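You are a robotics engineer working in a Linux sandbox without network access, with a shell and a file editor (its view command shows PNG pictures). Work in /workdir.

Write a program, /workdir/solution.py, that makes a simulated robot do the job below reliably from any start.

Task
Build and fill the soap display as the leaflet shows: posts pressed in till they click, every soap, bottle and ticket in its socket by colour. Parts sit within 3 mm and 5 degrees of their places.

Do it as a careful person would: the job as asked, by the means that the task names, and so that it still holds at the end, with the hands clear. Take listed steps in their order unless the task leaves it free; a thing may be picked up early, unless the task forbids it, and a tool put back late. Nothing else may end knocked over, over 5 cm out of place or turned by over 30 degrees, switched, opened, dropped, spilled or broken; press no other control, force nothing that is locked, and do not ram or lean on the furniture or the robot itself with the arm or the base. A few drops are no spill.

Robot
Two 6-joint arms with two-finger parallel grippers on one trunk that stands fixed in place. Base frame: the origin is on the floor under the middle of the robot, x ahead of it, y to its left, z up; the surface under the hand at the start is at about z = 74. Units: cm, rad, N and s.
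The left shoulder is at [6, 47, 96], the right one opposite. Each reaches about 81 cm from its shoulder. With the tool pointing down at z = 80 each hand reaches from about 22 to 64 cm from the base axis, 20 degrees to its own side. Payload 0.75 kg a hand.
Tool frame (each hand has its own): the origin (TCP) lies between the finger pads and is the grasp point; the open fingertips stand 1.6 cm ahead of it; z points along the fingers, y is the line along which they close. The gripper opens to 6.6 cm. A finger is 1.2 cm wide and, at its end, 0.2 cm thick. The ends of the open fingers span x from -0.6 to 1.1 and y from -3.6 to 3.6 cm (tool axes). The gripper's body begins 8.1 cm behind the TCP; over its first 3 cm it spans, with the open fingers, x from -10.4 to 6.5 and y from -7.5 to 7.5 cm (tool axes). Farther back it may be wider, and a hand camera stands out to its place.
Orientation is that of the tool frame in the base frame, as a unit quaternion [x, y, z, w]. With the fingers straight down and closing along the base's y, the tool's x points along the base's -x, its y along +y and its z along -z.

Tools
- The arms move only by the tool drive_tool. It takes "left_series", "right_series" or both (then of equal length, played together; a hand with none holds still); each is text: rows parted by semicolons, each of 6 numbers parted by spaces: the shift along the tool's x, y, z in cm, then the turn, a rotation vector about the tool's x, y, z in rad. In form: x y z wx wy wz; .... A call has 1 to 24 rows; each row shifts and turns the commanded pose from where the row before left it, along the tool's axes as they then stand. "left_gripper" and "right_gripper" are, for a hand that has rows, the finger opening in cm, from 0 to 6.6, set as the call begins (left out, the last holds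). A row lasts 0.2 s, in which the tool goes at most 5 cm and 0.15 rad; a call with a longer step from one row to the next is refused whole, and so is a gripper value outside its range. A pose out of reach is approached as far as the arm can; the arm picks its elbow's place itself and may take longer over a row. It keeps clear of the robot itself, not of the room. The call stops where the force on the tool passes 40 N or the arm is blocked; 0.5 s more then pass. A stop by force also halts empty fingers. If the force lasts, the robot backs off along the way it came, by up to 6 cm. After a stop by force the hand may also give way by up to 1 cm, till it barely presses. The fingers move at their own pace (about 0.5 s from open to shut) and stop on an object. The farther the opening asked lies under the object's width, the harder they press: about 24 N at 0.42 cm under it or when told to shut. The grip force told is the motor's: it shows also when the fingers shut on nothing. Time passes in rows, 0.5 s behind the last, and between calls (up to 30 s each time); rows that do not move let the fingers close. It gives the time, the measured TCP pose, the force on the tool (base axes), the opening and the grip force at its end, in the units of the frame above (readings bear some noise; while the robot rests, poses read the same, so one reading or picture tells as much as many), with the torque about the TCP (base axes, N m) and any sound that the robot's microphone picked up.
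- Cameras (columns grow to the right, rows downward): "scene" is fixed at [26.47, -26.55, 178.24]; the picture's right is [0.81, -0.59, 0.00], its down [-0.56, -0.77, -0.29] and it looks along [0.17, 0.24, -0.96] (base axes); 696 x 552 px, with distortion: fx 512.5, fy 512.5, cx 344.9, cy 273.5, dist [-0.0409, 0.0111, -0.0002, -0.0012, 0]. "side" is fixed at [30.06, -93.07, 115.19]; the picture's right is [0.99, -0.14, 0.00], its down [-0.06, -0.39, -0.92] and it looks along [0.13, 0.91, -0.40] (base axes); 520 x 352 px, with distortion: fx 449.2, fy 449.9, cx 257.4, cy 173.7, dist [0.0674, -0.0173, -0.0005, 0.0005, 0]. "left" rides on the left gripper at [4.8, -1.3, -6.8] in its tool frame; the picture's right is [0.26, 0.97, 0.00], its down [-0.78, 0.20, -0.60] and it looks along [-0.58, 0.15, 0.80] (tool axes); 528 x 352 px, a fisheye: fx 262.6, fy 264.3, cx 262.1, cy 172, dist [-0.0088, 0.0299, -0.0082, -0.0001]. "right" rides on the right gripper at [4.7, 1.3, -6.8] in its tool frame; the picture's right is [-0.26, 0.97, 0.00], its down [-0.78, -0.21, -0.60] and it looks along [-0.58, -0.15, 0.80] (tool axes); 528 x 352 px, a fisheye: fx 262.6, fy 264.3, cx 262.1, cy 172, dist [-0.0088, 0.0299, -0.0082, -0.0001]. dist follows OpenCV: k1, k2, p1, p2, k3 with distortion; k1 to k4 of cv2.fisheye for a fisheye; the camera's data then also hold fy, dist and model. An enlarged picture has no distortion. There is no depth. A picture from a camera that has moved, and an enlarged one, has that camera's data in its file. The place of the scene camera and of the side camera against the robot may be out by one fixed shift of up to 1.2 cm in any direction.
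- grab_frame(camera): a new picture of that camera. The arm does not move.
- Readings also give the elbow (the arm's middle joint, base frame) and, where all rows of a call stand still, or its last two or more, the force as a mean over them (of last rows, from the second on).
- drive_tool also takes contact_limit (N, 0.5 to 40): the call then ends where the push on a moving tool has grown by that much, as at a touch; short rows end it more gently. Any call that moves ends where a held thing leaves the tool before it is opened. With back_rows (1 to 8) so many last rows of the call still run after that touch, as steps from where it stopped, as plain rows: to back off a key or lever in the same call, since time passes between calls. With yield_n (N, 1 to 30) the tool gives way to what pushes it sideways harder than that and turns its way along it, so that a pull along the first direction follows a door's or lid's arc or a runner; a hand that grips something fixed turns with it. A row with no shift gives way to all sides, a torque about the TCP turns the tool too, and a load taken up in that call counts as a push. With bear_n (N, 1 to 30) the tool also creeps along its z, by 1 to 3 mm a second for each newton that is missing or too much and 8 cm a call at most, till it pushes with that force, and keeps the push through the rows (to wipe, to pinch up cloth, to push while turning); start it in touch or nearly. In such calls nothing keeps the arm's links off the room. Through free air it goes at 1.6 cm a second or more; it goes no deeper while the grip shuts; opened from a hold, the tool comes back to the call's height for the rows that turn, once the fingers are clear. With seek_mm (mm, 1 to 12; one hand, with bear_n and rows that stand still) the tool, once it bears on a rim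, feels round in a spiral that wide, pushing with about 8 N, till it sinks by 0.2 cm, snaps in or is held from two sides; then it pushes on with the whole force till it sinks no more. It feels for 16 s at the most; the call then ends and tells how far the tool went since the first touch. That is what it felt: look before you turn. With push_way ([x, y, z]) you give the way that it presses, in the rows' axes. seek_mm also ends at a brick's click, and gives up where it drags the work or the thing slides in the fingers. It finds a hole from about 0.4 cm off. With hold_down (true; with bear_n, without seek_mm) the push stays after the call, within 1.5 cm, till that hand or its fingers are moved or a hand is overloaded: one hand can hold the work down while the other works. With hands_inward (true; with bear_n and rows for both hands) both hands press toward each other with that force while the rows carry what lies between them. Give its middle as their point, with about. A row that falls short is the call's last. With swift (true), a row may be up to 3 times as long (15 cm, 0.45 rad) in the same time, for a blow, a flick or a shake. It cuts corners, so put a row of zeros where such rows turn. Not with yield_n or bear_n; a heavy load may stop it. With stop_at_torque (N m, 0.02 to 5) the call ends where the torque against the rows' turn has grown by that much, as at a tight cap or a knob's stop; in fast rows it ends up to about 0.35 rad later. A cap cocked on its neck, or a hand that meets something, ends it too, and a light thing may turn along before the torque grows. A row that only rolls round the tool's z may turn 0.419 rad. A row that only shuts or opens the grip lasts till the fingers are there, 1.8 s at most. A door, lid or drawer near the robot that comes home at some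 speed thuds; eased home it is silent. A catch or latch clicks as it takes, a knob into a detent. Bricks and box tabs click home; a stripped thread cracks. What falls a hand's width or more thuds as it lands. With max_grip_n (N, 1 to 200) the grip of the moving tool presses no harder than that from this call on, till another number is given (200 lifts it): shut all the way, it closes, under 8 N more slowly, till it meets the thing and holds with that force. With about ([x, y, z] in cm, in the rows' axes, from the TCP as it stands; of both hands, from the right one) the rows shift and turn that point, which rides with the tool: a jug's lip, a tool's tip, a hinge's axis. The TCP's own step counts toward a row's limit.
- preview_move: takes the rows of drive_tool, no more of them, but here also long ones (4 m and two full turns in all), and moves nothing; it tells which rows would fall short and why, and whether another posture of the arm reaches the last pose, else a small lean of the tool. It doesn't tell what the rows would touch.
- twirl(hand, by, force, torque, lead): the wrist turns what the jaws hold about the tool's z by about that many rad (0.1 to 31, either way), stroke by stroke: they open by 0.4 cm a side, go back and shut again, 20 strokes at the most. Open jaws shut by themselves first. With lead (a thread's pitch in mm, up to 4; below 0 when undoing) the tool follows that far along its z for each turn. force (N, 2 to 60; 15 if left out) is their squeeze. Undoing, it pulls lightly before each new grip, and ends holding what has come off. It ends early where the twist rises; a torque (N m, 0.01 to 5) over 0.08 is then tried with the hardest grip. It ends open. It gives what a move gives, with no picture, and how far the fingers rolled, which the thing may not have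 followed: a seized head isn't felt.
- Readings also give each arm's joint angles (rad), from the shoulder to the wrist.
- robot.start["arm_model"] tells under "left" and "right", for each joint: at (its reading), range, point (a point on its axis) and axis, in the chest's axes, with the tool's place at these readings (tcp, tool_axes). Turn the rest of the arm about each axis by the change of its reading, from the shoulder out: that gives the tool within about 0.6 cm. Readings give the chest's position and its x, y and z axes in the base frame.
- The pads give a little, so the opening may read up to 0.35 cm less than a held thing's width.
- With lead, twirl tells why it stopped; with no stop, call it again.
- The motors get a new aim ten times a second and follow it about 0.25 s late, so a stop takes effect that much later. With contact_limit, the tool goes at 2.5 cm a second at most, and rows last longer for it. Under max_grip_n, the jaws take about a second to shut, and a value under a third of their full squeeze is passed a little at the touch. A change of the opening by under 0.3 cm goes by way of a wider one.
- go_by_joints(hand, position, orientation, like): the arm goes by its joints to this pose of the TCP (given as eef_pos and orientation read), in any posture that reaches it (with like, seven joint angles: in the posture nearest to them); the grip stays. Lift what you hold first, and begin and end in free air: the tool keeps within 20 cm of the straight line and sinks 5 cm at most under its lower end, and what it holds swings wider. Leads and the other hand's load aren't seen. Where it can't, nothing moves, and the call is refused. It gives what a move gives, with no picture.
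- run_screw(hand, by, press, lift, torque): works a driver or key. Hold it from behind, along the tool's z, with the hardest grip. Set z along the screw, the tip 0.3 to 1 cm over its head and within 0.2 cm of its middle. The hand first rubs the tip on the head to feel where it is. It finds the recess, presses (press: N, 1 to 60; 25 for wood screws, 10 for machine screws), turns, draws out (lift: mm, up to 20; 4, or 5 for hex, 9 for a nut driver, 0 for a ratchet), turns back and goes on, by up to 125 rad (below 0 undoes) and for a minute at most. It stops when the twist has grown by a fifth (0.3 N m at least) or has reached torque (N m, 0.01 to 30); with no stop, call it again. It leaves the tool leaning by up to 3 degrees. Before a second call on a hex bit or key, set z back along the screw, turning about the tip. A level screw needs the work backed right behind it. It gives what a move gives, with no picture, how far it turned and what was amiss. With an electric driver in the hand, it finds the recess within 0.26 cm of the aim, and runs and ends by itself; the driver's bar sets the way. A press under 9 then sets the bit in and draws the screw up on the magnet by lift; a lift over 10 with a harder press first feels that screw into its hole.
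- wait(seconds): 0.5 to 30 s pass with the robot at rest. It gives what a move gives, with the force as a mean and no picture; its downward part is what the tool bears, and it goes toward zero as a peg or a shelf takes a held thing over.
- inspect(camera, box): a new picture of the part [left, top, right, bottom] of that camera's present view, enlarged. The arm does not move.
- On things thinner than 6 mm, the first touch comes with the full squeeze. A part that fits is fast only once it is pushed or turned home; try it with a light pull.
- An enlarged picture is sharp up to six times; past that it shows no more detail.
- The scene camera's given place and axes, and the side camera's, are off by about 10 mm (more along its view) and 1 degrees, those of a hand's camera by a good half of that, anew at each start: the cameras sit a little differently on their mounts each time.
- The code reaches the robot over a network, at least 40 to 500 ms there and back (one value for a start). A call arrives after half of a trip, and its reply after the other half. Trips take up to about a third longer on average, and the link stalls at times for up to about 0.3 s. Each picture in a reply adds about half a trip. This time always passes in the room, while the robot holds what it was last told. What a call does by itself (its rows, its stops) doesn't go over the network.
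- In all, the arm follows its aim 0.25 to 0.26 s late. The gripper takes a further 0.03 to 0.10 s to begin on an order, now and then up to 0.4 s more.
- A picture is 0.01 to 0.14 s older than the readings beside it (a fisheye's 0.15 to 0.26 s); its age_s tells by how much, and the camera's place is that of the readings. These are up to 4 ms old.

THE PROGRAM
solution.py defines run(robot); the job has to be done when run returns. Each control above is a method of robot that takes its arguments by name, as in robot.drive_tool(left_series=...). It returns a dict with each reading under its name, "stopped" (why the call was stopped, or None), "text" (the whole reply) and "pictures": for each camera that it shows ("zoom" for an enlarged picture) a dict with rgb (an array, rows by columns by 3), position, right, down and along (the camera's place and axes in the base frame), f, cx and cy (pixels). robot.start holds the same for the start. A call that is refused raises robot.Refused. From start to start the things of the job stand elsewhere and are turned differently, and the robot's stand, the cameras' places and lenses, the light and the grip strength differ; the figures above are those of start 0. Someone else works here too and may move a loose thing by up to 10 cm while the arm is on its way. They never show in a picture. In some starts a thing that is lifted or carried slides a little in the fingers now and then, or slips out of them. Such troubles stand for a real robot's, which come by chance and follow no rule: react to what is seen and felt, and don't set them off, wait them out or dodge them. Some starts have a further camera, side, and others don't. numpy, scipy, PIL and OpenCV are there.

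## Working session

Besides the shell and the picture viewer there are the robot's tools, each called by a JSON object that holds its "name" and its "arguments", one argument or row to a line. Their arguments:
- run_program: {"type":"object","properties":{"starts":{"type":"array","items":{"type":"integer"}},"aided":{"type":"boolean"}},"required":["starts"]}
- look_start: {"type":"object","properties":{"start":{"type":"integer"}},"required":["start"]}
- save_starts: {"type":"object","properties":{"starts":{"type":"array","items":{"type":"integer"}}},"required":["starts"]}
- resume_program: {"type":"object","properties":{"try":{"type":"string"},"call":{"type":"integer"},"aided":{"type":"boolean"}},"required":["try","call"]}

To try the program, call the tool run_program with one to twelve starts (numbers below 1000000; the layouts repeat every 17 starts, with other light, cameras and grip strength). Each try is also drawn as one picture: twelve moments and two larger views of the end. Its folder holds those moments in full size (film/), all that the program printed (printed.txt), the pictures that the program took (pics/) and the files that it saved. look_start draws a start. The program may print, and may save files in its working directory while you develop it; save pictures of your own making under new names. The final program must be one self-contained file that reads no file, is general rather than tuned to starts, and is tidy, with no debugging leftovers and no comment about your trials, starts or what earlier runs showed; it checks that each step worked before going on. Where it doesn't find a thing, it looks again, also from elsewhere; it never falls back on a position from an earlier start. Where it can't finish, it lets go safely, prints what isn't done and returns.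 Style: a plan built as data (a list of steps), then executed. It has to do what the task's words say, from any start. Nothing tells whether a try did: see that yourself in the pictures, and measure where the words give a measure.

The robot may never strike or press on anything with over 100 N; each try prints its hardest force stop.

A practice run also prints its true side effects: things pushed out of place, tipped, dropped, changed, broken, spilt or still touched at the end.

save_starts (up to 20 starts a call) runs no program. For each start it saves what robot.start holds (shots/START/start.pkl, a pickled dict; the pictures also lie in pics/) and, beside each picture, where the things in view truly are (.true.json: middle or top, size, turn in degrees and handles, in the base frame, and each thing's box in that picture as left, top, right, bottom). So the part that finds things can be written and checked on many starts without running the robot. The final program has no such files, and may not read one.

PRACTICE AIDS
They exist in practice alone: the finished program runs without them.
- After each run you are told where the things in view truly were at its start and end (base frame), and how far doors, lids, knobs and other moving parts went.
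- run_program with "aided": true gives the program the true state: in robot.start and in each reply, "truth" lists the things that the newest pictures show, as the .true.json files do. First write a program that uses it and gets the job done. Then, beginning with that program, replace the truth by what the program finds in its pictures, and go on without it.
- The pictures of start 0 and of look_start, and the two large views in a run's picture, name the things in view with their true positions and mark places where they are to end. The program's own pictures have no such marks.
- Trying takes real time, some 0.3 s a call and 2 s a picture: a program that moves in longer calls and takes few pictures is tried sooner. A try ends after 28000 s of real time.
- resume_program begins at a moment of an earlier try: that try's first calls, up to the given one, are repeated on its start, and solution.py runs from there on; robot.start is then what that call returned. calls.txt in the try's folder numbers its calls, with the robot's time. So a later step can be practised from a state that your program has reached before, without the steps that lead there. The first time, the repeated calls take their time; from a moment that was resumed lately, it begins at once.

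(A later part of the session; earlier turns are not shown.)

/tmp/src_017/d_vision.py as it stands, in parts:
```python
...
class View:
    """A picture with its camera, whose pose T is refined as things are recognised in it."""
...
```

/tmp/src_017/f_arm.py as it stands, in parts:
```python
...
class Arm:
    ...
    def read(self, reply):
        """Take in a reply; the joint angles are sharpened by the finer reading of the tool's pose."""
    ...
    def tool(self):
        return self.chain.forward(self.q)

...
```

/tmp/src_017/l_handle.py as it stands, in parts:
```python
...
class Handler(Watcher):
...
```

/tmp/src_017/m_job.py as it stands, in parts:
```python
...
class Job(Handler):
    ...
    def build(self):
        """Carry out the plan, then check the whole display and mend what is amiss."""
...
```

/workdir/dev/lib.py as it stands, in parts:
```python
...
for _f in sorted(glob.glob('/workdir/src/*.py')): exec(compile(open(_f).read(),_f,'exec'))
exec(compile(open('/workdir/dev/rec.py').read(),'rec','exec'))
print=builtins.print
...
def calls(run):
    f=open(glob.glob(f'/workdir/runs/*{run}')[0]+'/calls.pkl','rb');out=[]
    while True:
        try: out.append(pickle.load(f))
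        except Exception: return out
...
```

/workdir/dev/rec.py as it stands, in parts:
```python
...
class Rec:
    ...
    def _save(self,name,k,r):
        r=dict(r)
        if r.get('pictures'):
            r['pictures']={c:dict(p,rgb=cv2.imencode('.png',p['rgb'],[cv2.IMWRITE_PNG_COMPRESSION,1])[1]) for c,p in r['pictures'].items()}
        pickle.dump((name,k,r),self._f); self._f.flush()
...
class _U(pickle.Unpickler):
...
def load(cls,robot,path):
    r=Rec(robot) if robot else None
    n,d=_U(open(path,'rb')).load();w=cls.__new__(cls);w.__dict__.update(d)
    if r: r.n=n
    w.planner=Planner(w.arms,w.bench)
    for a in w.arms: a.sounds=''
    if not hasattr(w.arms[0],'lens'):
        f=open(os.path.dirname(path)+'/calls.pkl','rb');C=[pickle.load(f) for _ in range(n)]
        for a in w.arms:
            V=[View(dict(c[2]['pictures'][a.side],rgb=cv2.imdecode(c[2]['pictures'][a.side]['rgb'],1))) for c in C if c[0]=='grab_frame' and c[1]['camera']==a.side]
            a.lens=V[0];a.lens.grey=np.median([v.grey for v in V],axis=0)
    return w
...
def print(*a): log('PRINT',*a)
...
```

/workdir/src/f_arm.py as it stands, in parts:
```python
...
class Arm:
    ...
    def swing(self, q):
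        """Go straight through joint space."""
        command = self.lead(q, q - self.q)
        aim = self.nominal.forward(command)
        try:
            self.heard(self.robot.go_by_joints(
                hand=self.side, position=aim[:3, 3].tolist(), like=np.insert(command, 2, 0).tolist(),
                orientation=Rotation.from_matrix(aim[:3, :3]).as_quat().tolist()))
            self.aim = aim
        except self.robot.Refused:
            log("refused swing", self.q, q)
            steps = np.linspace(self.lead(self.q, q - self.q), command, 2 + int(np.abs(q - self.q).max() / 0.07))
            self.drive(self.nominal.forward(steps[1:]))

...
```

View /workdir/v/a.png

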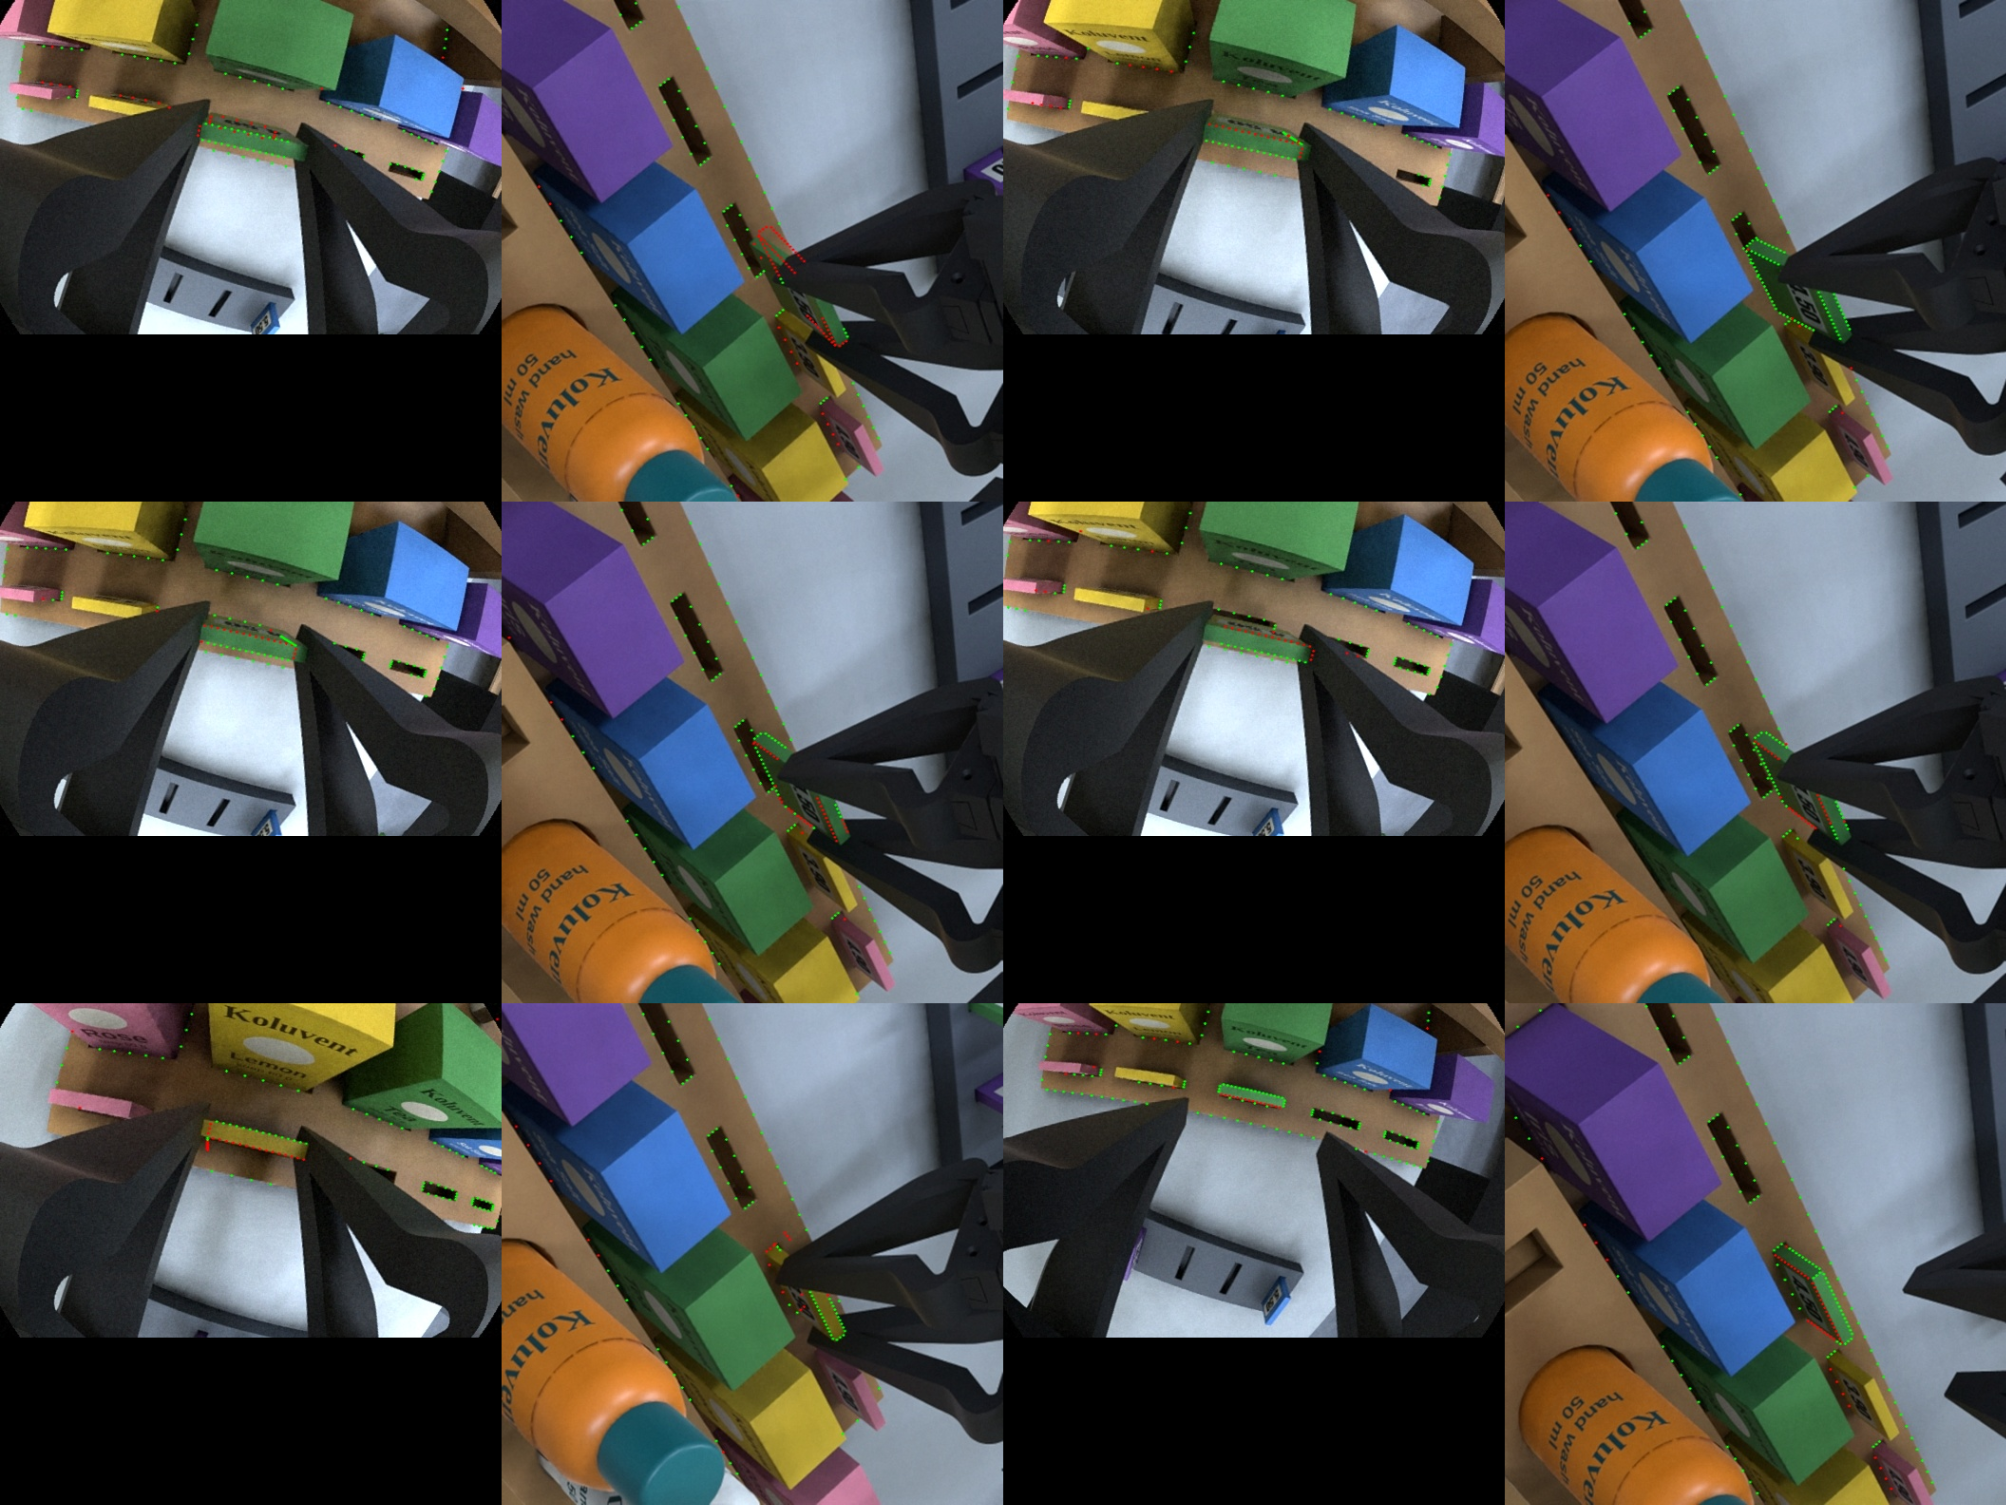

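```bash
cd /workdir && mkdir -p bench && cat > dev/replay017.py <<'EOF'
import glob,pickle,sys,os,json
for _f in sorted(glob.glob('/tmp/src_017/*.py')): exec(compile(open(_f).read(),_f,'exec'))
exec(compile(open('/workdir/dev/rec.py').read(),'rec','exec'))
run=sys.argv[1]
class End(BaseException): pass
class RP:
    class Refused(Exception): pass
    def __init__(s):
        s.f=open(f'/workdir/runs/{run}/calls.pkl','rb');s.n=-1;s.t=0;s.truth=None;s.seen=[];s.peek();s.start=s.next()
    def peek(s):
        try: s.nx=pickle.load(s.f)
        except Exception: s.nx=None
    def next(s,dec=True):
        name,k,r=s.nx;s.peek();s.n+=1;r=dict(r)
        if r.get('pictures') and dec:
            r['pictures']={c:dict(p,png=p['rgb'],n=s.n,cam=k.get('camera'),rgb=cv2.imdecode(p['rgb'],1)) for c,p in r['pictures'].items()}
            s.seen=s.seen+list(r.get('truth') or [])
        elif name not in('grab_frame','inspect'): s.seen=[]
        return r
    def __getattr__(s,name):
        def call(**k):
            if s.nx is None: raise End()
            if s.nx[0]!=name:
                if name=='go_by_joints': raise s.Refused()
                builtins.print(run,'DIVERGED',s.n,name,s.nx[0]);raise End()
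            return s.next()
        return call
REC=RP()
def log(*a):pass
def snap(*a):pass
def save(*a):pass
n,d=_U(open(f'/workdir/runs/{run}/state_cal.pkl','rb')).load();w=Job.__new__(Job);w.__dict__.update(d)
while REC.n<n: REC.next(False)
_vi=View.__init__
def vi(s,p,grey=None):
    _vi(s,p,grey);s.pic={k:v for k,v in p.items() if k!='rgb'}
View.__init__=vi
out=open(f'/workdir/bench/{run}.pkl','wb')
def wrap_(cls,name):
    fn=getattr(cls,name)
    def f(self,views,thing,cov,*a):
        b=w.bench
        if isinstance(views[0],Overview): return fn(self,views,thing,cov,*a)
        caller=sys._getframe(1).f_code.co_name
        rec=dict(run=run,n=REC.n,fn=name,caller=caller,views=[(v.pic,v.T,v.grey,v.hidden_by) for v in views],things=[(t.kind,t.paint,t.T) for t in b.things],
            seated={b.things.index(t):T for t,T in b.seated.items()},thing=b.things.index(thing),cov=cov,step=tuple(a[0]) if a else None,truth=REC.seen,
            arms=[(x.tool(),x.held is thing,x.in_hand,x.opening,x.q) for x in w.arms],grasp=GR.get('g'))
        r=fn(self,views,thing,cov,*a)
        rec['result']=tuple(r) if name=='measure' else (thing.T,None,r)
        if caller!='find': pickle.dump(rec,out);out.flush()
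        return r
    setattr(cls,name,f)
wrap_(Watcher,'measure');wrap_(Bench,'locate')
GR={}
_rf=Handler.reach_for
def rf(self,arm,thing,hold,q,width):
    _rf(self,arm,thing,hold,q,width);GR['g']=(REC.n,arm.tool(),thing.T,hold,width,arm.opening)
Handler.reach_for=rf
try: w.build()
except End: pass
builtins.print(run,'end',REC.n,'%.0f s'%(time.time()-_t0))
EOF
(ls runs | grep ^017_ | OMP_NUM_THREADS=1 OPENBLAS_NUM_THREADS=1 nohup xargs -P2 -n1 python3 dev/replay017.py > /tmp/replay.log 2>&1 &) ; sleep 100; cat /tmp/replay.log; ls -la bench; python3 - <<'EOF'
import pickle
f=open('/workdir/runs/017_start170/calls.pkl','rb')
for i in range(861): c=pickle.load(f)
print(c[0],c[1]); 
for t in c[2]['truth']: print(t)
EOF
```

```text
017_start170 end 1250 92 s
total 215916
drwxr-xr-x  2 agent agent      4096 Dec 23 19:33 .
drwxr-xr-x 10 agent agent      4096 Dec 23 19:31 ..
-rw-r--r--  1 agent agent 103359355 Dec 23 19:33 017_start170.pkl
-rw-r--r--  1 agent agent 117723708 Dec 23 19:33 017_start171.pkl
-rw-r--r--  1 agent agent         0 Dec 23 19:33 017_start172.pkl
inspect {'camera': 'right', 'box': [195, 89, 290, 183]}
{'name': 'display base', 'centre': [42.4, -6.9, 75.1], 'size': [29.0, 16.4, 2.2], 'yaw': -168.0, 'tilt': 0, 'foot_top_z': [74.0, 76.2]}
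{'name': 'shelf support', 'centre': [55.0, -6.8, 78.9], 'size': [1.2, 5.2, 7.7], 'yaw': 12.0, 'tilt': 0, 'foot_top_z': [75.1, 82.8]}
{'name': 'shelf support', 'centre': [31.0, -12.0, 78.9], 'size': [1.2, 5.2, 7.7], 'yaw': 12.0, 'tilt': 0, 'foot_top_z': [75.1, 82.8]}
{'name': 'bottle shelf', 'centre': [43.0, -9.5, 82.6], 'size': [28.4, 5.2, 1.8], 'yaw': 12.0, 'tilt': 0, 'foot_top_z': [81.7, 83.5]}
{'name': 'header board', 'centre': [43.6, -13.4, 99.0], 'size': [22.0, 0.6, 7.0], 'yaw': -168.0, 'tilt': 0, 'foot_top_z': [95.5, 102.5]}
{'name': 'pink soap box', 'centre': [52.8, -1.7, 78.3], 'size': [4.0, 2.6, 6.6], 'yaw': -168.0, 'tilt': 0, 'foot_top_z': [75.0, 81.6]}
{'name': 'pink price ticket', 'centre': [52.0, 2.0, 76.7], 'size': [3.3, 0.5, 3.4], 'yaw': -168.0, 'tilt': 0, 'foot_top_z': [75.0, 78.4]}
{'name': 'yellow soap box', 'centre': [47.4, -2.9, 78.3], 'size': [4.0, 2.6, 6.6], 'yaw': 12.0, 'tilt': 0, 'foot_top_z': [75.0, 81.6]}
{'name': 'yellow price ticket', 'centre': [46.5, 0.8, 76.7], 'size': [3.3, 0.5, 3.4], 'yaw': -168.0, 'tilt': 0, 'foot_top_z': [75.0, 78.4]}
{'name': 'green soap box', 'centre': [41.9, -4.0, 78.3], 'size': [4.0, 2.6, 6.6], 'yaw': 12.0, 'tilt': 0, 'foot_top_z': [75.0, 81.6]}
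{'name': 'green price ticket', 'centre': [41.1, -0.6, 79.2], 'size': [3.3, 0.5, 3.4], 'yaw': -168.0, 'tilt': 8, 'foot_top_z': [77.5, 81.0]}
{'name': 'blue soap box', 'centre': [36.3, -5.3, 78.3], 'size': [4.0, 2.6, 6.6], 'yaw': -168.0, 'tilt': 0, 'foot_top_z': [75.0, 81.6]}
{'name': 'blue price ticket', 'centre': [32.9, 12.5, 76.1], 'size': [3.3, 0.5, 3.4], 'yaw': -90.0, 'tilt': 0, 'foot_top_z': [74.4, 77.8]}
{'name': 'purple soap box', 'centre': [30.8, -6.5, 78.3], 'size': [4.0, 2.6, 6.6], 'yaw': 12.0, 'tilt': 0, 'foot_top_z': [75.0, 81.6]}
{'name': 'purple price ticket', 'centre': [44.3, 12.5, 76.1], 'size': [3.3, 0.5, 3.4], 'yaw': -90.0, 'tilt': 0, 'foot_top_z': [74.4, 77.8]}
{'name': 'orange hand wash bottle', 'centre': [35.2, -11.2, 86.9], 'size': [3.2, 3.2, 9.2], 'yaw': 38.0, 'tilt': 0, 'foot_top_z': [82.3, 91.5]}
```

```bash
cd /workdir && dev/lr 017_start184 60 345 210 | grep -v -E "hover|measure|owners|rehearsed|stuck" | cut -c1-210 | head -90
```

```text
78 bundle [.91 .85 .74 .73 .82 .91 .79 .78 .83 .83 .83 .88 .84 .8 .74 .83 .8 .81] [-.352 -1.088 .328 .01 -.002 .003]
78 cal [.03 .09 .1 .05 .03 .05 .05 .02 .04 .08 .04 .07 .07 .01 .06 .03 .09 .03]
78 saved cal real 227 
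78 === slide right arm [11.2 -6.2 -.3] [-2.41 -2.873 -.045]
81 sight wood base .989 [.023 -.013 .001]
83 shut [.02 -.03 -.15] 3.92 3.92
84 behind [-.32 -.49 -.08 -.01 .01 0] [10. 9. -5] 3.92
85 behind [-.04 -.18 -.08 -.01 .01 0] [10. 12. -6] 3.92
90 slid: to plan [.017 .341 .005] to felt [-.029 .168 .002] .993
90 saved real 283 
90 === carry wood support (-12.3 2.6 0 right arm 4.674 pad [.4 0 6.4] dir [-.9 . -.3]
92 look left arm 500 hidden .0 dist 26.62 [.8 -.3 -.6]
96 sight wood support .931 [.01 .112 0]
102 PRINT Taking stock as the fingers do not get round the wood support.
102 saved trouble102 real 316 
113 stock: lost wood support 0
113 stock: lost pink ticket .54
113 stock: lost yellow ticket .492
113 stock: lost green ticket .444
113 stock: lost blue ticket .492
113 stock: lost purple ticket .444
115 look left arm 134 hidden .0 dist 46.328 [.1 -.9 -.5]
116 look right arm 500 hidden .0 dist 23.44 [-.5 .1 -.8]
120 find wood support [.72 .67 .07 .03 .71 .66] [52.2 -38.3 74.6] [-.11 -.99 -.01]
121 look left arm 500 hidden .033 dist 24.268 [.5 .1 -.8]
122 look right arm 500 hidden .0 dist 34.212 [-.5 .8 -.4]
124 find pink ticket [.43 .68 .29 .47 -.03 -.09 .01 .09 .73 .66] [37. 17.4 76.1] [0 . 1]
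125 look left arm 500 hidden .067 dist 22.997 [.8 -.1 -.6]
126 look right arm 500 hidden .0 dist 34.429 [-.1 .9 -.4]
129 find yellow ticket [.32 .58 .33 .29 .64 .58] [48.3 17.7 76.1] [0 . 1]
130 look left arm 500 hidden .033 dist 22.34 [-.2 -.4 -.9]
131 look right arm 500 hidden .067 dist 31.076 [-.1 .8 -.5]
133 find green ticket [.72 .62 .22 .2 -.02 -.08 .01 -.02 .7 .63] [40.7 17.6 75.7] [. .01 1]
134 look left arm 500 hidden .0 dist 24.65 [-.3 -.5 -.8]
135 look right arm 500 hidden .0 dist 23.741 [.3 .7 -.6]
138 find blue ticket [.27 .53 .81 .78 -.02 -.08 .05 -.01 .83 .78] [33.2 17.6 76.1] [0 0 1]
139 look left arm 500 hidden .0 dist 27.052 [-.6 -.1 -.8]
140 look right arm 500 hidden .033 dist 30.273 [.6 .6 -.5]
143 find purple ticket [.48 .79 .24 .35 -.02 -.08 .08 -.01 .86 .79] [44.5 17.7 76.1] [-.01 . 1]
143 saved real 412 
143 === carry wood support (-12.3 2.6 0 right arm 6.133 pad [.4 0 6.4] dir [-.9 . -.3]
144 look left arm 500 hidden .0 dist 25.675 [.6 -.6 -.5]
148 sight wood support .914 [.109 .16 -.006]
153 shut [.07 .05 .08] 3.11 3.2
155 refused swing [-.118 .355 1.702 .41 1.119 1.35] [.652 .93 1.167 1.588 .8 -2.021]
162 gauge .92 pad [.28 -.1 6.52] turn [.02 -.01 -.01] off [.07 -.02 2.16 .01 .01 -.01] 3.11
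169 sink .02 -.03 1.03 5| .11 -.00 .92 5| .08 -.14 .03 6| 
173 gauge .906 pad [.25 -.1 6.57] turn [-.01 -.02 ] off [.01 -.01 .04 -.01 .02 ] 3.11
178 verify wood support [.01 .01 -.03 0 . -.02] .706
178 saved real 494 TRUTH shelf support [. 0 0] tilt 0
178 === carry wood support None right arm 6.705 pad [-.4 . 3] dir [1. 0 0]
181 sight wood support .75 [.096 .018 .005]
183 shut [-.02 .09 -.04] 5.11 5.2
188 gauge .867 pad [-.41 -.04 3.16] turn [. .01 ] off [-1.46 .1 -.14 . -.01 ] 5.11
192 sink .11 -.08 1.06 3| .03 -.10 .67 2| -.06 -.11 .18 2| .09 -.09 .07 9| 
196 sight wood support .821 [0 -.049 .002]
196 saved real 532 TRUTH shelf support [. 0 0] tilt 0
196 === carry wood support (12.3 2.6 0 right arm 2.254 pad [.5 . 3] dir [-.8 . -.6]
197 look left arm 500 hidden .0 dist 31.55 [.7 -.5 -.6]
201 sight wood support .84 [.005 .014 ]
203 shut [.07 -.01 -.04] 5.07 5.2
210 gauge .883 pad [.45 -.02 2.98] turn [. .02 ] off [.05 .01 2.55 . -.02 -.01] 5.11
216 sink .04 -.01 1.03 4| .05 -.03 .62 4| .06 -.03 .07 3| .12 .02 .05 10| 
220 gauge .866 pad [.42 -.03 3.06] turn [-.01 .01 -.01] off [.08 .05 . . -.01 ] 5.11
225 verify wood support [.05 .05 0 . -.01 -.01] .828
225 saved real 589 TRUTH shelf support [0 . 0] tilt 0
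225 === carry wood shelf (0 2.6 5.5 right arm 1.435 pad [. . 1.2] dir [-.3 . -.9]
226 look left arm 500 hidden .1 dist 33.519 [.8 -.6 -.3]
230 sight wood shelf .993 [.038 -.054 .002]
234 shut [.03 .17 .02] 5.14 5.2
239 look left arm 500 hidden .133 dist 25.326 [.9 .1 -.4]
243 gauge .956 pad [.36 .13 1.13] turn [.01 .01 ] off [-.28 -.23 2.38 -.01 .01 0] 5.14
250 sink .15 .14 1.13 2| .13 .20 1.13 5| .15 .25 1.10 8| 
255 gauge .978 pad [.4 .12 1.1] turn [. .01 ] off [.27 -.21 1.68 -.01 -.01 0] 5.14
265 sink .09 .11 1.11 2| .09 .21 .79 2| .13 .29 .64 1| .15 .35 .64 3| .08 .47 .59 6| .09 .57 .56 10| 
270 gauge .974 pad [.39 .13 1.09] turn [0 -.04 ] off [.21 -.17 1.77 -.01 -.05 0] 5.14
278 sink .06 .08 .91 1| .22 .15 .89 3| .08 .18 .55 4| .07 .18 .54 4| .08 .12 .26 2| .03 .14 .02 8| 
282 gauge .968 pad [.41 .13 1.08] turn [0 0 0] off [.06 -.02 .06 0 0 ] 5.14
286 verify wood shelf [.05 -.05 .07 . 0 ] .978
286 saved real 712 TRUTH bottle shelf [.1 . ] tilt 0
286 === carry white post None right arm .692 pad [. .3 10.5] dir [. -1. 0]
290 sight white post .758 [.228 .074 -.001]
292 shut [0 -.05 -.01] 1.48 1.6
298 gauge .956 pad [.06 .34 10.7] turn [.02 -.01 0] off [-.17 1.34 -.21 -.01 0 -.02] 1.48
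302 sink -.26 -.17 .89 3| -.23 -.13 .48 2| -.21 -.14 .10 4| -.18 -.13 .02 13| 
306 sight white post .989 [.175 .094 -.002]
306 === slide left arm [-13.9 -2.9 -.3] [3.335 -3.704 -.274]
310 sight wood base .986 [-.036 -.004 -.003]
312 shut [.02 .02 -.08] 1.22 1.22
313 behind [.24 -.89 .15 -.02 -.02 -.01] [-10. 13. 4] 1.22
```

```bash
cd /workdir && dev/lr 017_start184 313 420 200 | grep -v -E "hover|measure|owners|rehearsed|stuck" | head -40; cat > dev/tr <<'EOF'
#!/usr/bin/env python3
# dev/tr run from to name-substring...: truth changes & calls
import pickle,sys,glob
f=open(glob.glob('/workdir/runs/*'+sys.argv[1])[0]+'/calls.pkl','rb');a,b=map(int,sys.argv[2:4]);last=set()
for n in range(b+1):
    try: name,k,r=pickle.load(f)
    except Exception: break
    if n<a: continue
    if len(sys.argv)==4:
        s='left' if 'left_series' in k or k.get('hand')=='left' else 'right'
        print(n,name[:5],k.get('camera') or (s[0],len(k.get(s+'_series','').split(';')),r[s+'_eef_pos'],r[s+'_ft_force'],r[s+'_gripper_width'],r.get('heard') or '',(r.get('stopped') or '')[:60]))
    else:
        now={(t['name'],*t['centre'],t['yaw'],t['tilt']) for t in r.get('truth') or [] if any(x in t['name'] for x in sys.argv[4:])}
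        if now-last: print(n,*sorted(now-last))
        last|=now
EOF
chmod +x dev/tr; dev/tr 017_start184 300 360 base shelf; dev/tr 017_start184 96 102; cat /tmp/replay.log
```

```text
313 behind [.24 -.89 .15 -.02 -.02 -.01] [-10. 13. 4] 1.22
314 behind [-.29 -.63 .16 -.02 -.01 -.01] [-17. 18. 8] 1.22
315 behind [-.45 -.51 .17 -.03 -.02 -.02] [-15. 20. 7] 1.22
320 slid: to plan [.007 .638 -.006] to felt [-.618 .147 -.019] .98
320 saved real 803 TRUTH bottle shelf [. -.2 ] tilt 0
320 === slide right arm [11.2 -6.2 -.3] [-8.498 12.844 -1.129]
327 sight wood base .913 [.063 -.229 .002]
332 shut [-.12 -.13 -.23] 3.92 3.92
333 behind [-.56 .5 .04 . . .01] [8. 3. -7] 3.92
334 behind [-.63 .49 .03 . . .02] [2. -9. 7] 3.92
335 behind [-1.39 3.51 .04 .01 . -.09] [2. -10. 2] 3.92
336 behind [-1.68 10.36 .02 .01 0 -.35] [. -12. 5] 3.92
341 slid: to plan [8.391 -9.37 .885] to felt [1.85 1.194 .011] .112
341 PRINT Taking stock as the base is not where the hand left it.
341 saved trouble341 real 868 TRUTH bottle shelf [0 .1 ] tilt 0
350 stock: lost pink ticket .54
350 stock: lost yellow ticket .492
350 stock: lost green ticket .475
350 stock: lost blue ticket .492
350 stock: lost purple ticket .429
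350 stock: seated wood support .477
352 look left arm 500 hidden .1 dist 26.16 [.8 -.5 -.4]
355 look right arm 500 hidden .067 dist 26.994 [-.3 .8 -.5]
359 verify wood support [-.06 -.25 -.07 .04 -.04 .02] .239
359 stock: seated wood support .273
361 look left arm 500 hidden .133 dist 35.389 [.1 -.9 -.4]
363 look right arm 500 hidden .0 dist 22.36 [.7 .3 -.7]
366 verify wood support [-.05 -.15 -.01 -.01 .01 0] .137
366 stock: seated wood shelf .268
367 look left arm 500 hidden .0 dist 23.418 [.6 -.7 -.4]
369 look right arm 500 hidden .0 dist 23.776 [.5 .6 -.6]
371 verify wood shelf [-.3 -.2 .1 -.01 -.01 -.01] .247
373 look left arm 500 hidden .033 dist 24.476 [-.4 -.5 -.8]
374 look right arm 500 hidden .033 dist 26.554 [.5 .6 -.6]
377 find pink ticket [.61 .78 -.03 -.09 .83 .78] [36.9 17.6 76.1] [0 . 1]
378 look left arm 500 hidden .033 dist 26.584 [-.2 -.4 -.9]
379 look right arm 500 hidden .0 dist 30.378 [.6 .6 -.4]
382 find yellow ticket [.43 .67 .71 .65] [48.4 17.7 76.1] [0 . 1]
383 look left arm 500 hidden .0 dist 25.545 [.1 -.7 -.7]
384 look right arm 500 hidden .067 dist 34.093 [-.5 .6 -.6]
300 ('bottle shelf', 48.9, -6.6, 82.6, -93.0, 0) ('display base', 46.3, -6.4, 75.1, -93.0, 0) ('shelf support', 48.3, -18.8, 79.0, 87.0, 0) ('shelf support', 49.5, 5.7, 78.9, 87.0, 0)
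312 ('shelf support', 48.3, -18.8, 78.9, 87.0, 0)
313 ('bottle shelf', 51.0, -8.8, 82.6, -104.0, 0) ('display base', 48.6, -8.2, 75.1, -104.0, 0) ('shelf support', 48.1, -20.7, 78.9, 76.0, 0) ('shelf support', 54.0, 3.1, 79.0, 76.0, 0)
314 ('bottle shelf', 51.9, -10.2, 82.6, -109.0, 0) ('display base', 49.6, -9.4, 75.1, -109.0, 0) ('shelf support', 48.1, -21.9, 78.9, 71.0, 0) ('shelf support', 55.9, 1.5, 78.9, 71.0, 0)
315 ('bottle shelf', 52.0, -10.3, 82.6, -109.0, 0) ('display base', 49.7, -9.5, 75.1, -109.0, 0) ('shelf support', 56.1, 1.3, 78.9, 71.0, 0)
317 ('shelf support', 48.1, -22.0, 78.9, 71.0, 0)
333 ('bottle shelf', 49.1, -9.5, 82.6, -123.0, 0) ('display base', 47.0, -8.1, 75.1, -123.0, 0) ('shelf support', 42.4, -19.7, 78.9, 57.0, 0) ('shelf support', 55.9, 0.8, 78.9, 57.0, 0)
334 ('bottle shelf', 46.2, -7.5, 82.6, -139.0, 0) ('display base', 44.6, -5.5, 75.1, -139.0, 0) ('shelf support', 37.0, -15.5, 78.9, 41.0, 0) ('shelf support', 55.6, 0.6, 78.9, 41.0, 0)
335 ('bottle shelf', 44.9, -6.0, 82.6, -147.0, 0) ('display base', 43.5, -3.8, 75.1, -147.0, 0) ('shelf support', 34.6, -12.7, 78.9, 33.0, 0) ('shelf support', 55.2, 0.6, 78.9, 33.0, 0)
336 ('bottle shelf', 44.8, -6.0, 82.6, -147.0, 0) ('shelf support', 34.6, -12.6, 78.9, 33.0, 0)
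337 ('bottle shelf', 49.7, -8.6, 82.6, -124.0, 0) ('display base', 47.7, -7.1, 75.1, -124.0, 0) ('shelf support', 43.0, -18.8, 78.9, 56.0, 0) ('shelf support', 56.6, 1.7, 78.9, 57.0, 0)
338 ('bottle shelf', 49.8, -8.6, 82.6, -124.0, 0) ('display base', 47.7, -7.2, 75.1, -123.0, 0) ('shelf support', 43.0, -18.9, 78.9, 57.0, 0)
339 ('bottle shelf', 54.9, -9.6, 82.6, -103.0, 0) ('display base', 52.3, -9.0, 75.1, -103.0, 0) ('shelf support', 52.2, -21.6, 78.9, 77.0, 0) ('shelf support', 57.6, 2.4, 78.9, 77.0, 0)
96 grab_ right
97 drive ('r', 9, [51.73, -42.33, 76.47], [-2.7, 0.3, 4.9], 4.74, '', '')
98 drive ('r', 3, [51.84, -42.31, 76.48], [4.2, -0.7, 4.1], 4.74, '', '')
99 drive ('r', 3, [51.82, -42.31, 76.48], [-0.7, 0.0, 2.2], 4.7, '', '')
100 drive ('r', 3, [51.83, -42.31, 76.48], [0.5, -0.1, 3.9], 4.74, '', '')
101 drive ('r', 2, [51.86, -42.29, 76.49], [2.9, 0.6, 0.9], 5.51, '', '')
102 drive ('r', 8, [51.4, -43.84, 81.56], [0.3, 0.2, -5.2], 5.51, '', '')
017_start170 end 1250 92 s
017_start171 end 2210 150 s
017_start172 end 1228 126 s
```

```bash
cd /workdir && python3 - <<'EOF'
import pickle,glob,re
from collections import Counter
f=open('/workdir/runs/017_start184/calls.pkl','rb')
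for i in range(338):
    c=pickle.load(f)
    if i in(334,335,336): print(i,c[1],'\n',c[2]['text'][:900],'\n',[k for k in c[2]])
cnt=Counter()
for d in sorted(glob.glob('/workdir/runs/017_*')):
    f=open(d+'/calls.pkl','rb');n=-1
    while True:
        try: c=pickle.load(f);n+=1
        except Exception: break
        if c[0] in('drive_tool','go_by_joints'):
            t=c[2]['text'].split('time:')[0]
            k=re.sub(r'[-\d.]+','#',t)
            if not cnt[k] or 'short' in t or 'reach' in t: print(d[-3:],n,repr(t[:400]))
            cnt[k]+=1
print(cnt.values())
EOF
```

```text
334 {'right_series': '-0.456135 1.306785 0.524294 0.024134 -0.000885 0.021484;0.077312 0.867276 0.345941 0.023510 0.008292 0.021684;-0.192054 0.851740 0.232920 0.024157 0.002176 0.021248;-0.194859 0.859976 0.205936 0.024188 0.001775 0.021198;-0.187449 0.868678 0.181729 0.024183 0.001587 0.021174;-0.174604 0.876873 0.158970 0.024170 0.001505 0.021153;-0.160493 0.883762 0.136847 0.024179 0.001402 0.021125;-0.156269 0.885387 0.114859 0.024401 0.000761 0.021084'} 
 time: 544.9
left_eef_pos: [29.96, 77.41, 108.31]
left_orientation: [-0.433, 0.898, 0.032, 0.064]
left_ft_force: [3.0, 2.4, 1.0]
left_torque: [-0.06, -0.01, 0.04]
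left_gripper_width: 2.92
left_grip_force: 0.1
left_joint angles: [-0.902, -0.002, 0.0, 1.503, -0.002, 1.497, -0.005]
left_elbow: [9.69, 51.69, 126.02]
right_eef_pos: [31.62, -8.8, 76.73]
right_orientation: [-0.328, 0.844, 0.134, 0.401]
right_ft_force: [1.8, -8.6, 7.1]
right_torque: [0.27, 0.35, 0.58]
right_gripper_width: 3.92
right_grip_force: 29.9
right_joint angles: [1.119, 0.581, 0.0, 2.215, 0.623, -0.572, -0.311]
right_elbow: [15.41, -27.69, 117.81]
right joints allow a turn about the tool's z of: [2.967, -1.222]
chest position: [0.01, -0.0, 96.0]
chest axes: [[1.0, 0.0, 0.0], [0.0, 1.0, 0.0001], [0.0, -0.0001, 1.0]] 
 ['stopped', 'text', 'time', 'left_eef_pos', 'left_orientation', 'left_ft_force', 'left_torque', 'left_gripper_width', 'left_grip_force', 'left_joint angles', 'left_elbow', 'right_eef_pos', 'right_orientation', 'right_ft_force', 'right_torque', 'right_gripper_width', 'right_grip_force', 'right_joint angles', 'right_elbow', "right joints allow a turn about the tool's z of", 'chest position', 'chest axes', 'truth', 'pictures']
335 {'right_series': '-0.224785 1.389071 0.164554 0.023553 0.002405 0.021161;-0.308810 0.808271 0.242536 0.025594 -0.001539 0.020959;-0.258494 0.828155 0.221094 0.025161 0.000136 0.020872;-0.213822 0.851942 0.199620 0.024476 0.001544 0.020827;-0.196403 0.861649 0.178221 0.024430 0.001586 0.020804;-0.180059 0.869796 0.156696 0.024416 0.001565 0.020786;-0.163745 0.876919 0.135050 0.024407 0.001534 0.020771;-0.147403 0.883008 0.113296 0.024404 0.001497 0.020761'} 
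 time: 546.7
left_eef_pos: [29.94, 77.4, 108.33]
left_orientation: [-0.433, 0.898, 0.032, 0.064]
left_ft_force: [1.5, 2.8, 0.8]
left_torque: [-0.03, -0.03, 0.03]
left_gripper_width: 2.92
left_grip_force: 0.1
left_joint angles: [-0.902, -0.002, 0.0, 1.503, -0.002, 1.497, -0.005]
left_elbow: [9.7, 51.6, 126.0]
right_eef_pos: [30.24, -5.11, 76.73]
right_orientation: [-0.266, 0.867, 0.103, 0.409]
right_ft_force: [1.8, -9.9, 2.3]
right_torque: [0.52, 0.43, 0.36]
right_gripper_width: 3.92
right_grip_force: 30.2
right_joint angles: [1.253, 0.637, 0.0, 2.051, 1.122, -0.585, -0.593]
right_elbow: [13.09, -25.51, 116.61]
right hand out of reach, approached as far as the arm can: row 5 (row 5: the arm would meet the robot's body; short by 0.8 cm and 0.035 rad)
right joints allow a turn about the tool's z of: [1.571, 0.0]
chest position: [0.01, -0.0, 96.0]
chest axes: [[1.0, 0.0, 0.0], [0.0, 1.0, 0.00 
 ['stopped', 'text', 'time', 'left_eef_pos', 'left_orientation', 'left_ft_force', 'left_torque', 'left_gripper_width', 'left_grip_force', 'left_joint angles', 'left_elbow', 'right_eef_pos', 'right_orientation', 'right_ft_force', 'right_torque', 'right_gripper_width', 'right_grip_force', 'right_joint angles', 'right_elbow', 'right hand out of reach, approached as far as the arm can', "right joints allow a turn about the tool's z of", 'chest position', 'chest axes', 'truth', 'pictures']
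336 {'right_series': '-0.590101 3.469061 0.388856 0.023183 0.001464 0.020992;-0.259354 0.828081 0.242002 0.024422 0.001236 0.020737;-0.244151 0.838076 0.221293 0.024438 0.001190 0.020744;-0.228659 0.847095 0.200358 0.024458 0.001147 0.020755;-0.212890 0.855137 0.179215 0.024480 0.001106 0.020769;-0.196875 0.862183 0.157891 0.024503 0.001067 0.020787;-0.180654 0.868202 0.136421 0.024528 0.001030 0.020809;-0.164287 0.873138 0.114851 0.024554 0.000993 0.020837'} 
 time: 547.7
left_eef_pos: [29.94, 77.4, 108.33]
left_orientation: [-0.433, 0.898, 0.032, 0.064]
left_ft_force: [1.8, 3.4, 1.6]
left_torque: [-0.03, -0.07, 0.03]
left_gripper_width: 2.92
left_grip_force: 0.0
left_joint angles: [-0.902, -0.002, 0.0, 1.503, -0.002, 1.497, -0.005]
left_elbow: [9.7, 51.6, 126.0]
right_eef_pos: [30.23, -5.09, 76.73]
right_orientation: [-0.266, 0.867, 0.103, 0.41]
right_ft_force: [0.5, -12.3, 5.3]
right_torque: [0.2, 0.35, 0.44]
right_gripper_width: 3.92
right_grip_force: 30.2
right_joint angles: [1.255, 0.637, 0.0, 2.051, 1.126, -0.586, -0.595]
right_elbow: [13.0, -25.5, 116.61]
right hand out of reach, approached as far as the arm can: row 1 (row 1: the arm would meet the robot's body; short by 3.6 cm and 0.035 rad)
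right joints allow a turn about the tool's z of: [1.571, 0.0]
chest position: [0.01, -0.0, 96.0]
chest axes: [[1.0, 0.0, 0.0], [0.0, 1.0, 0.0001] 
 ['stopped', 'text', 'time', 'left_eef_pos', 'left_orientation', 'left_ft_force', 'left_torque', 'left_gripper_width', 'left_grip_force', 'left_joint angles', 'left_elbow', 'right_eef_pos', 'right_orientation', 'right_ft_force', 'right_torque', 'right_gripper_width', 'right_grip_force', 'right_joint angles', 'right_elbow', 'right hand out of reach, approached as far as the arm can', "right joints allow a turn about the tool's z of", 'chest position', 'chest axes', 'truth', 'pictures']
170 1 ''
dict_values([13969])
```

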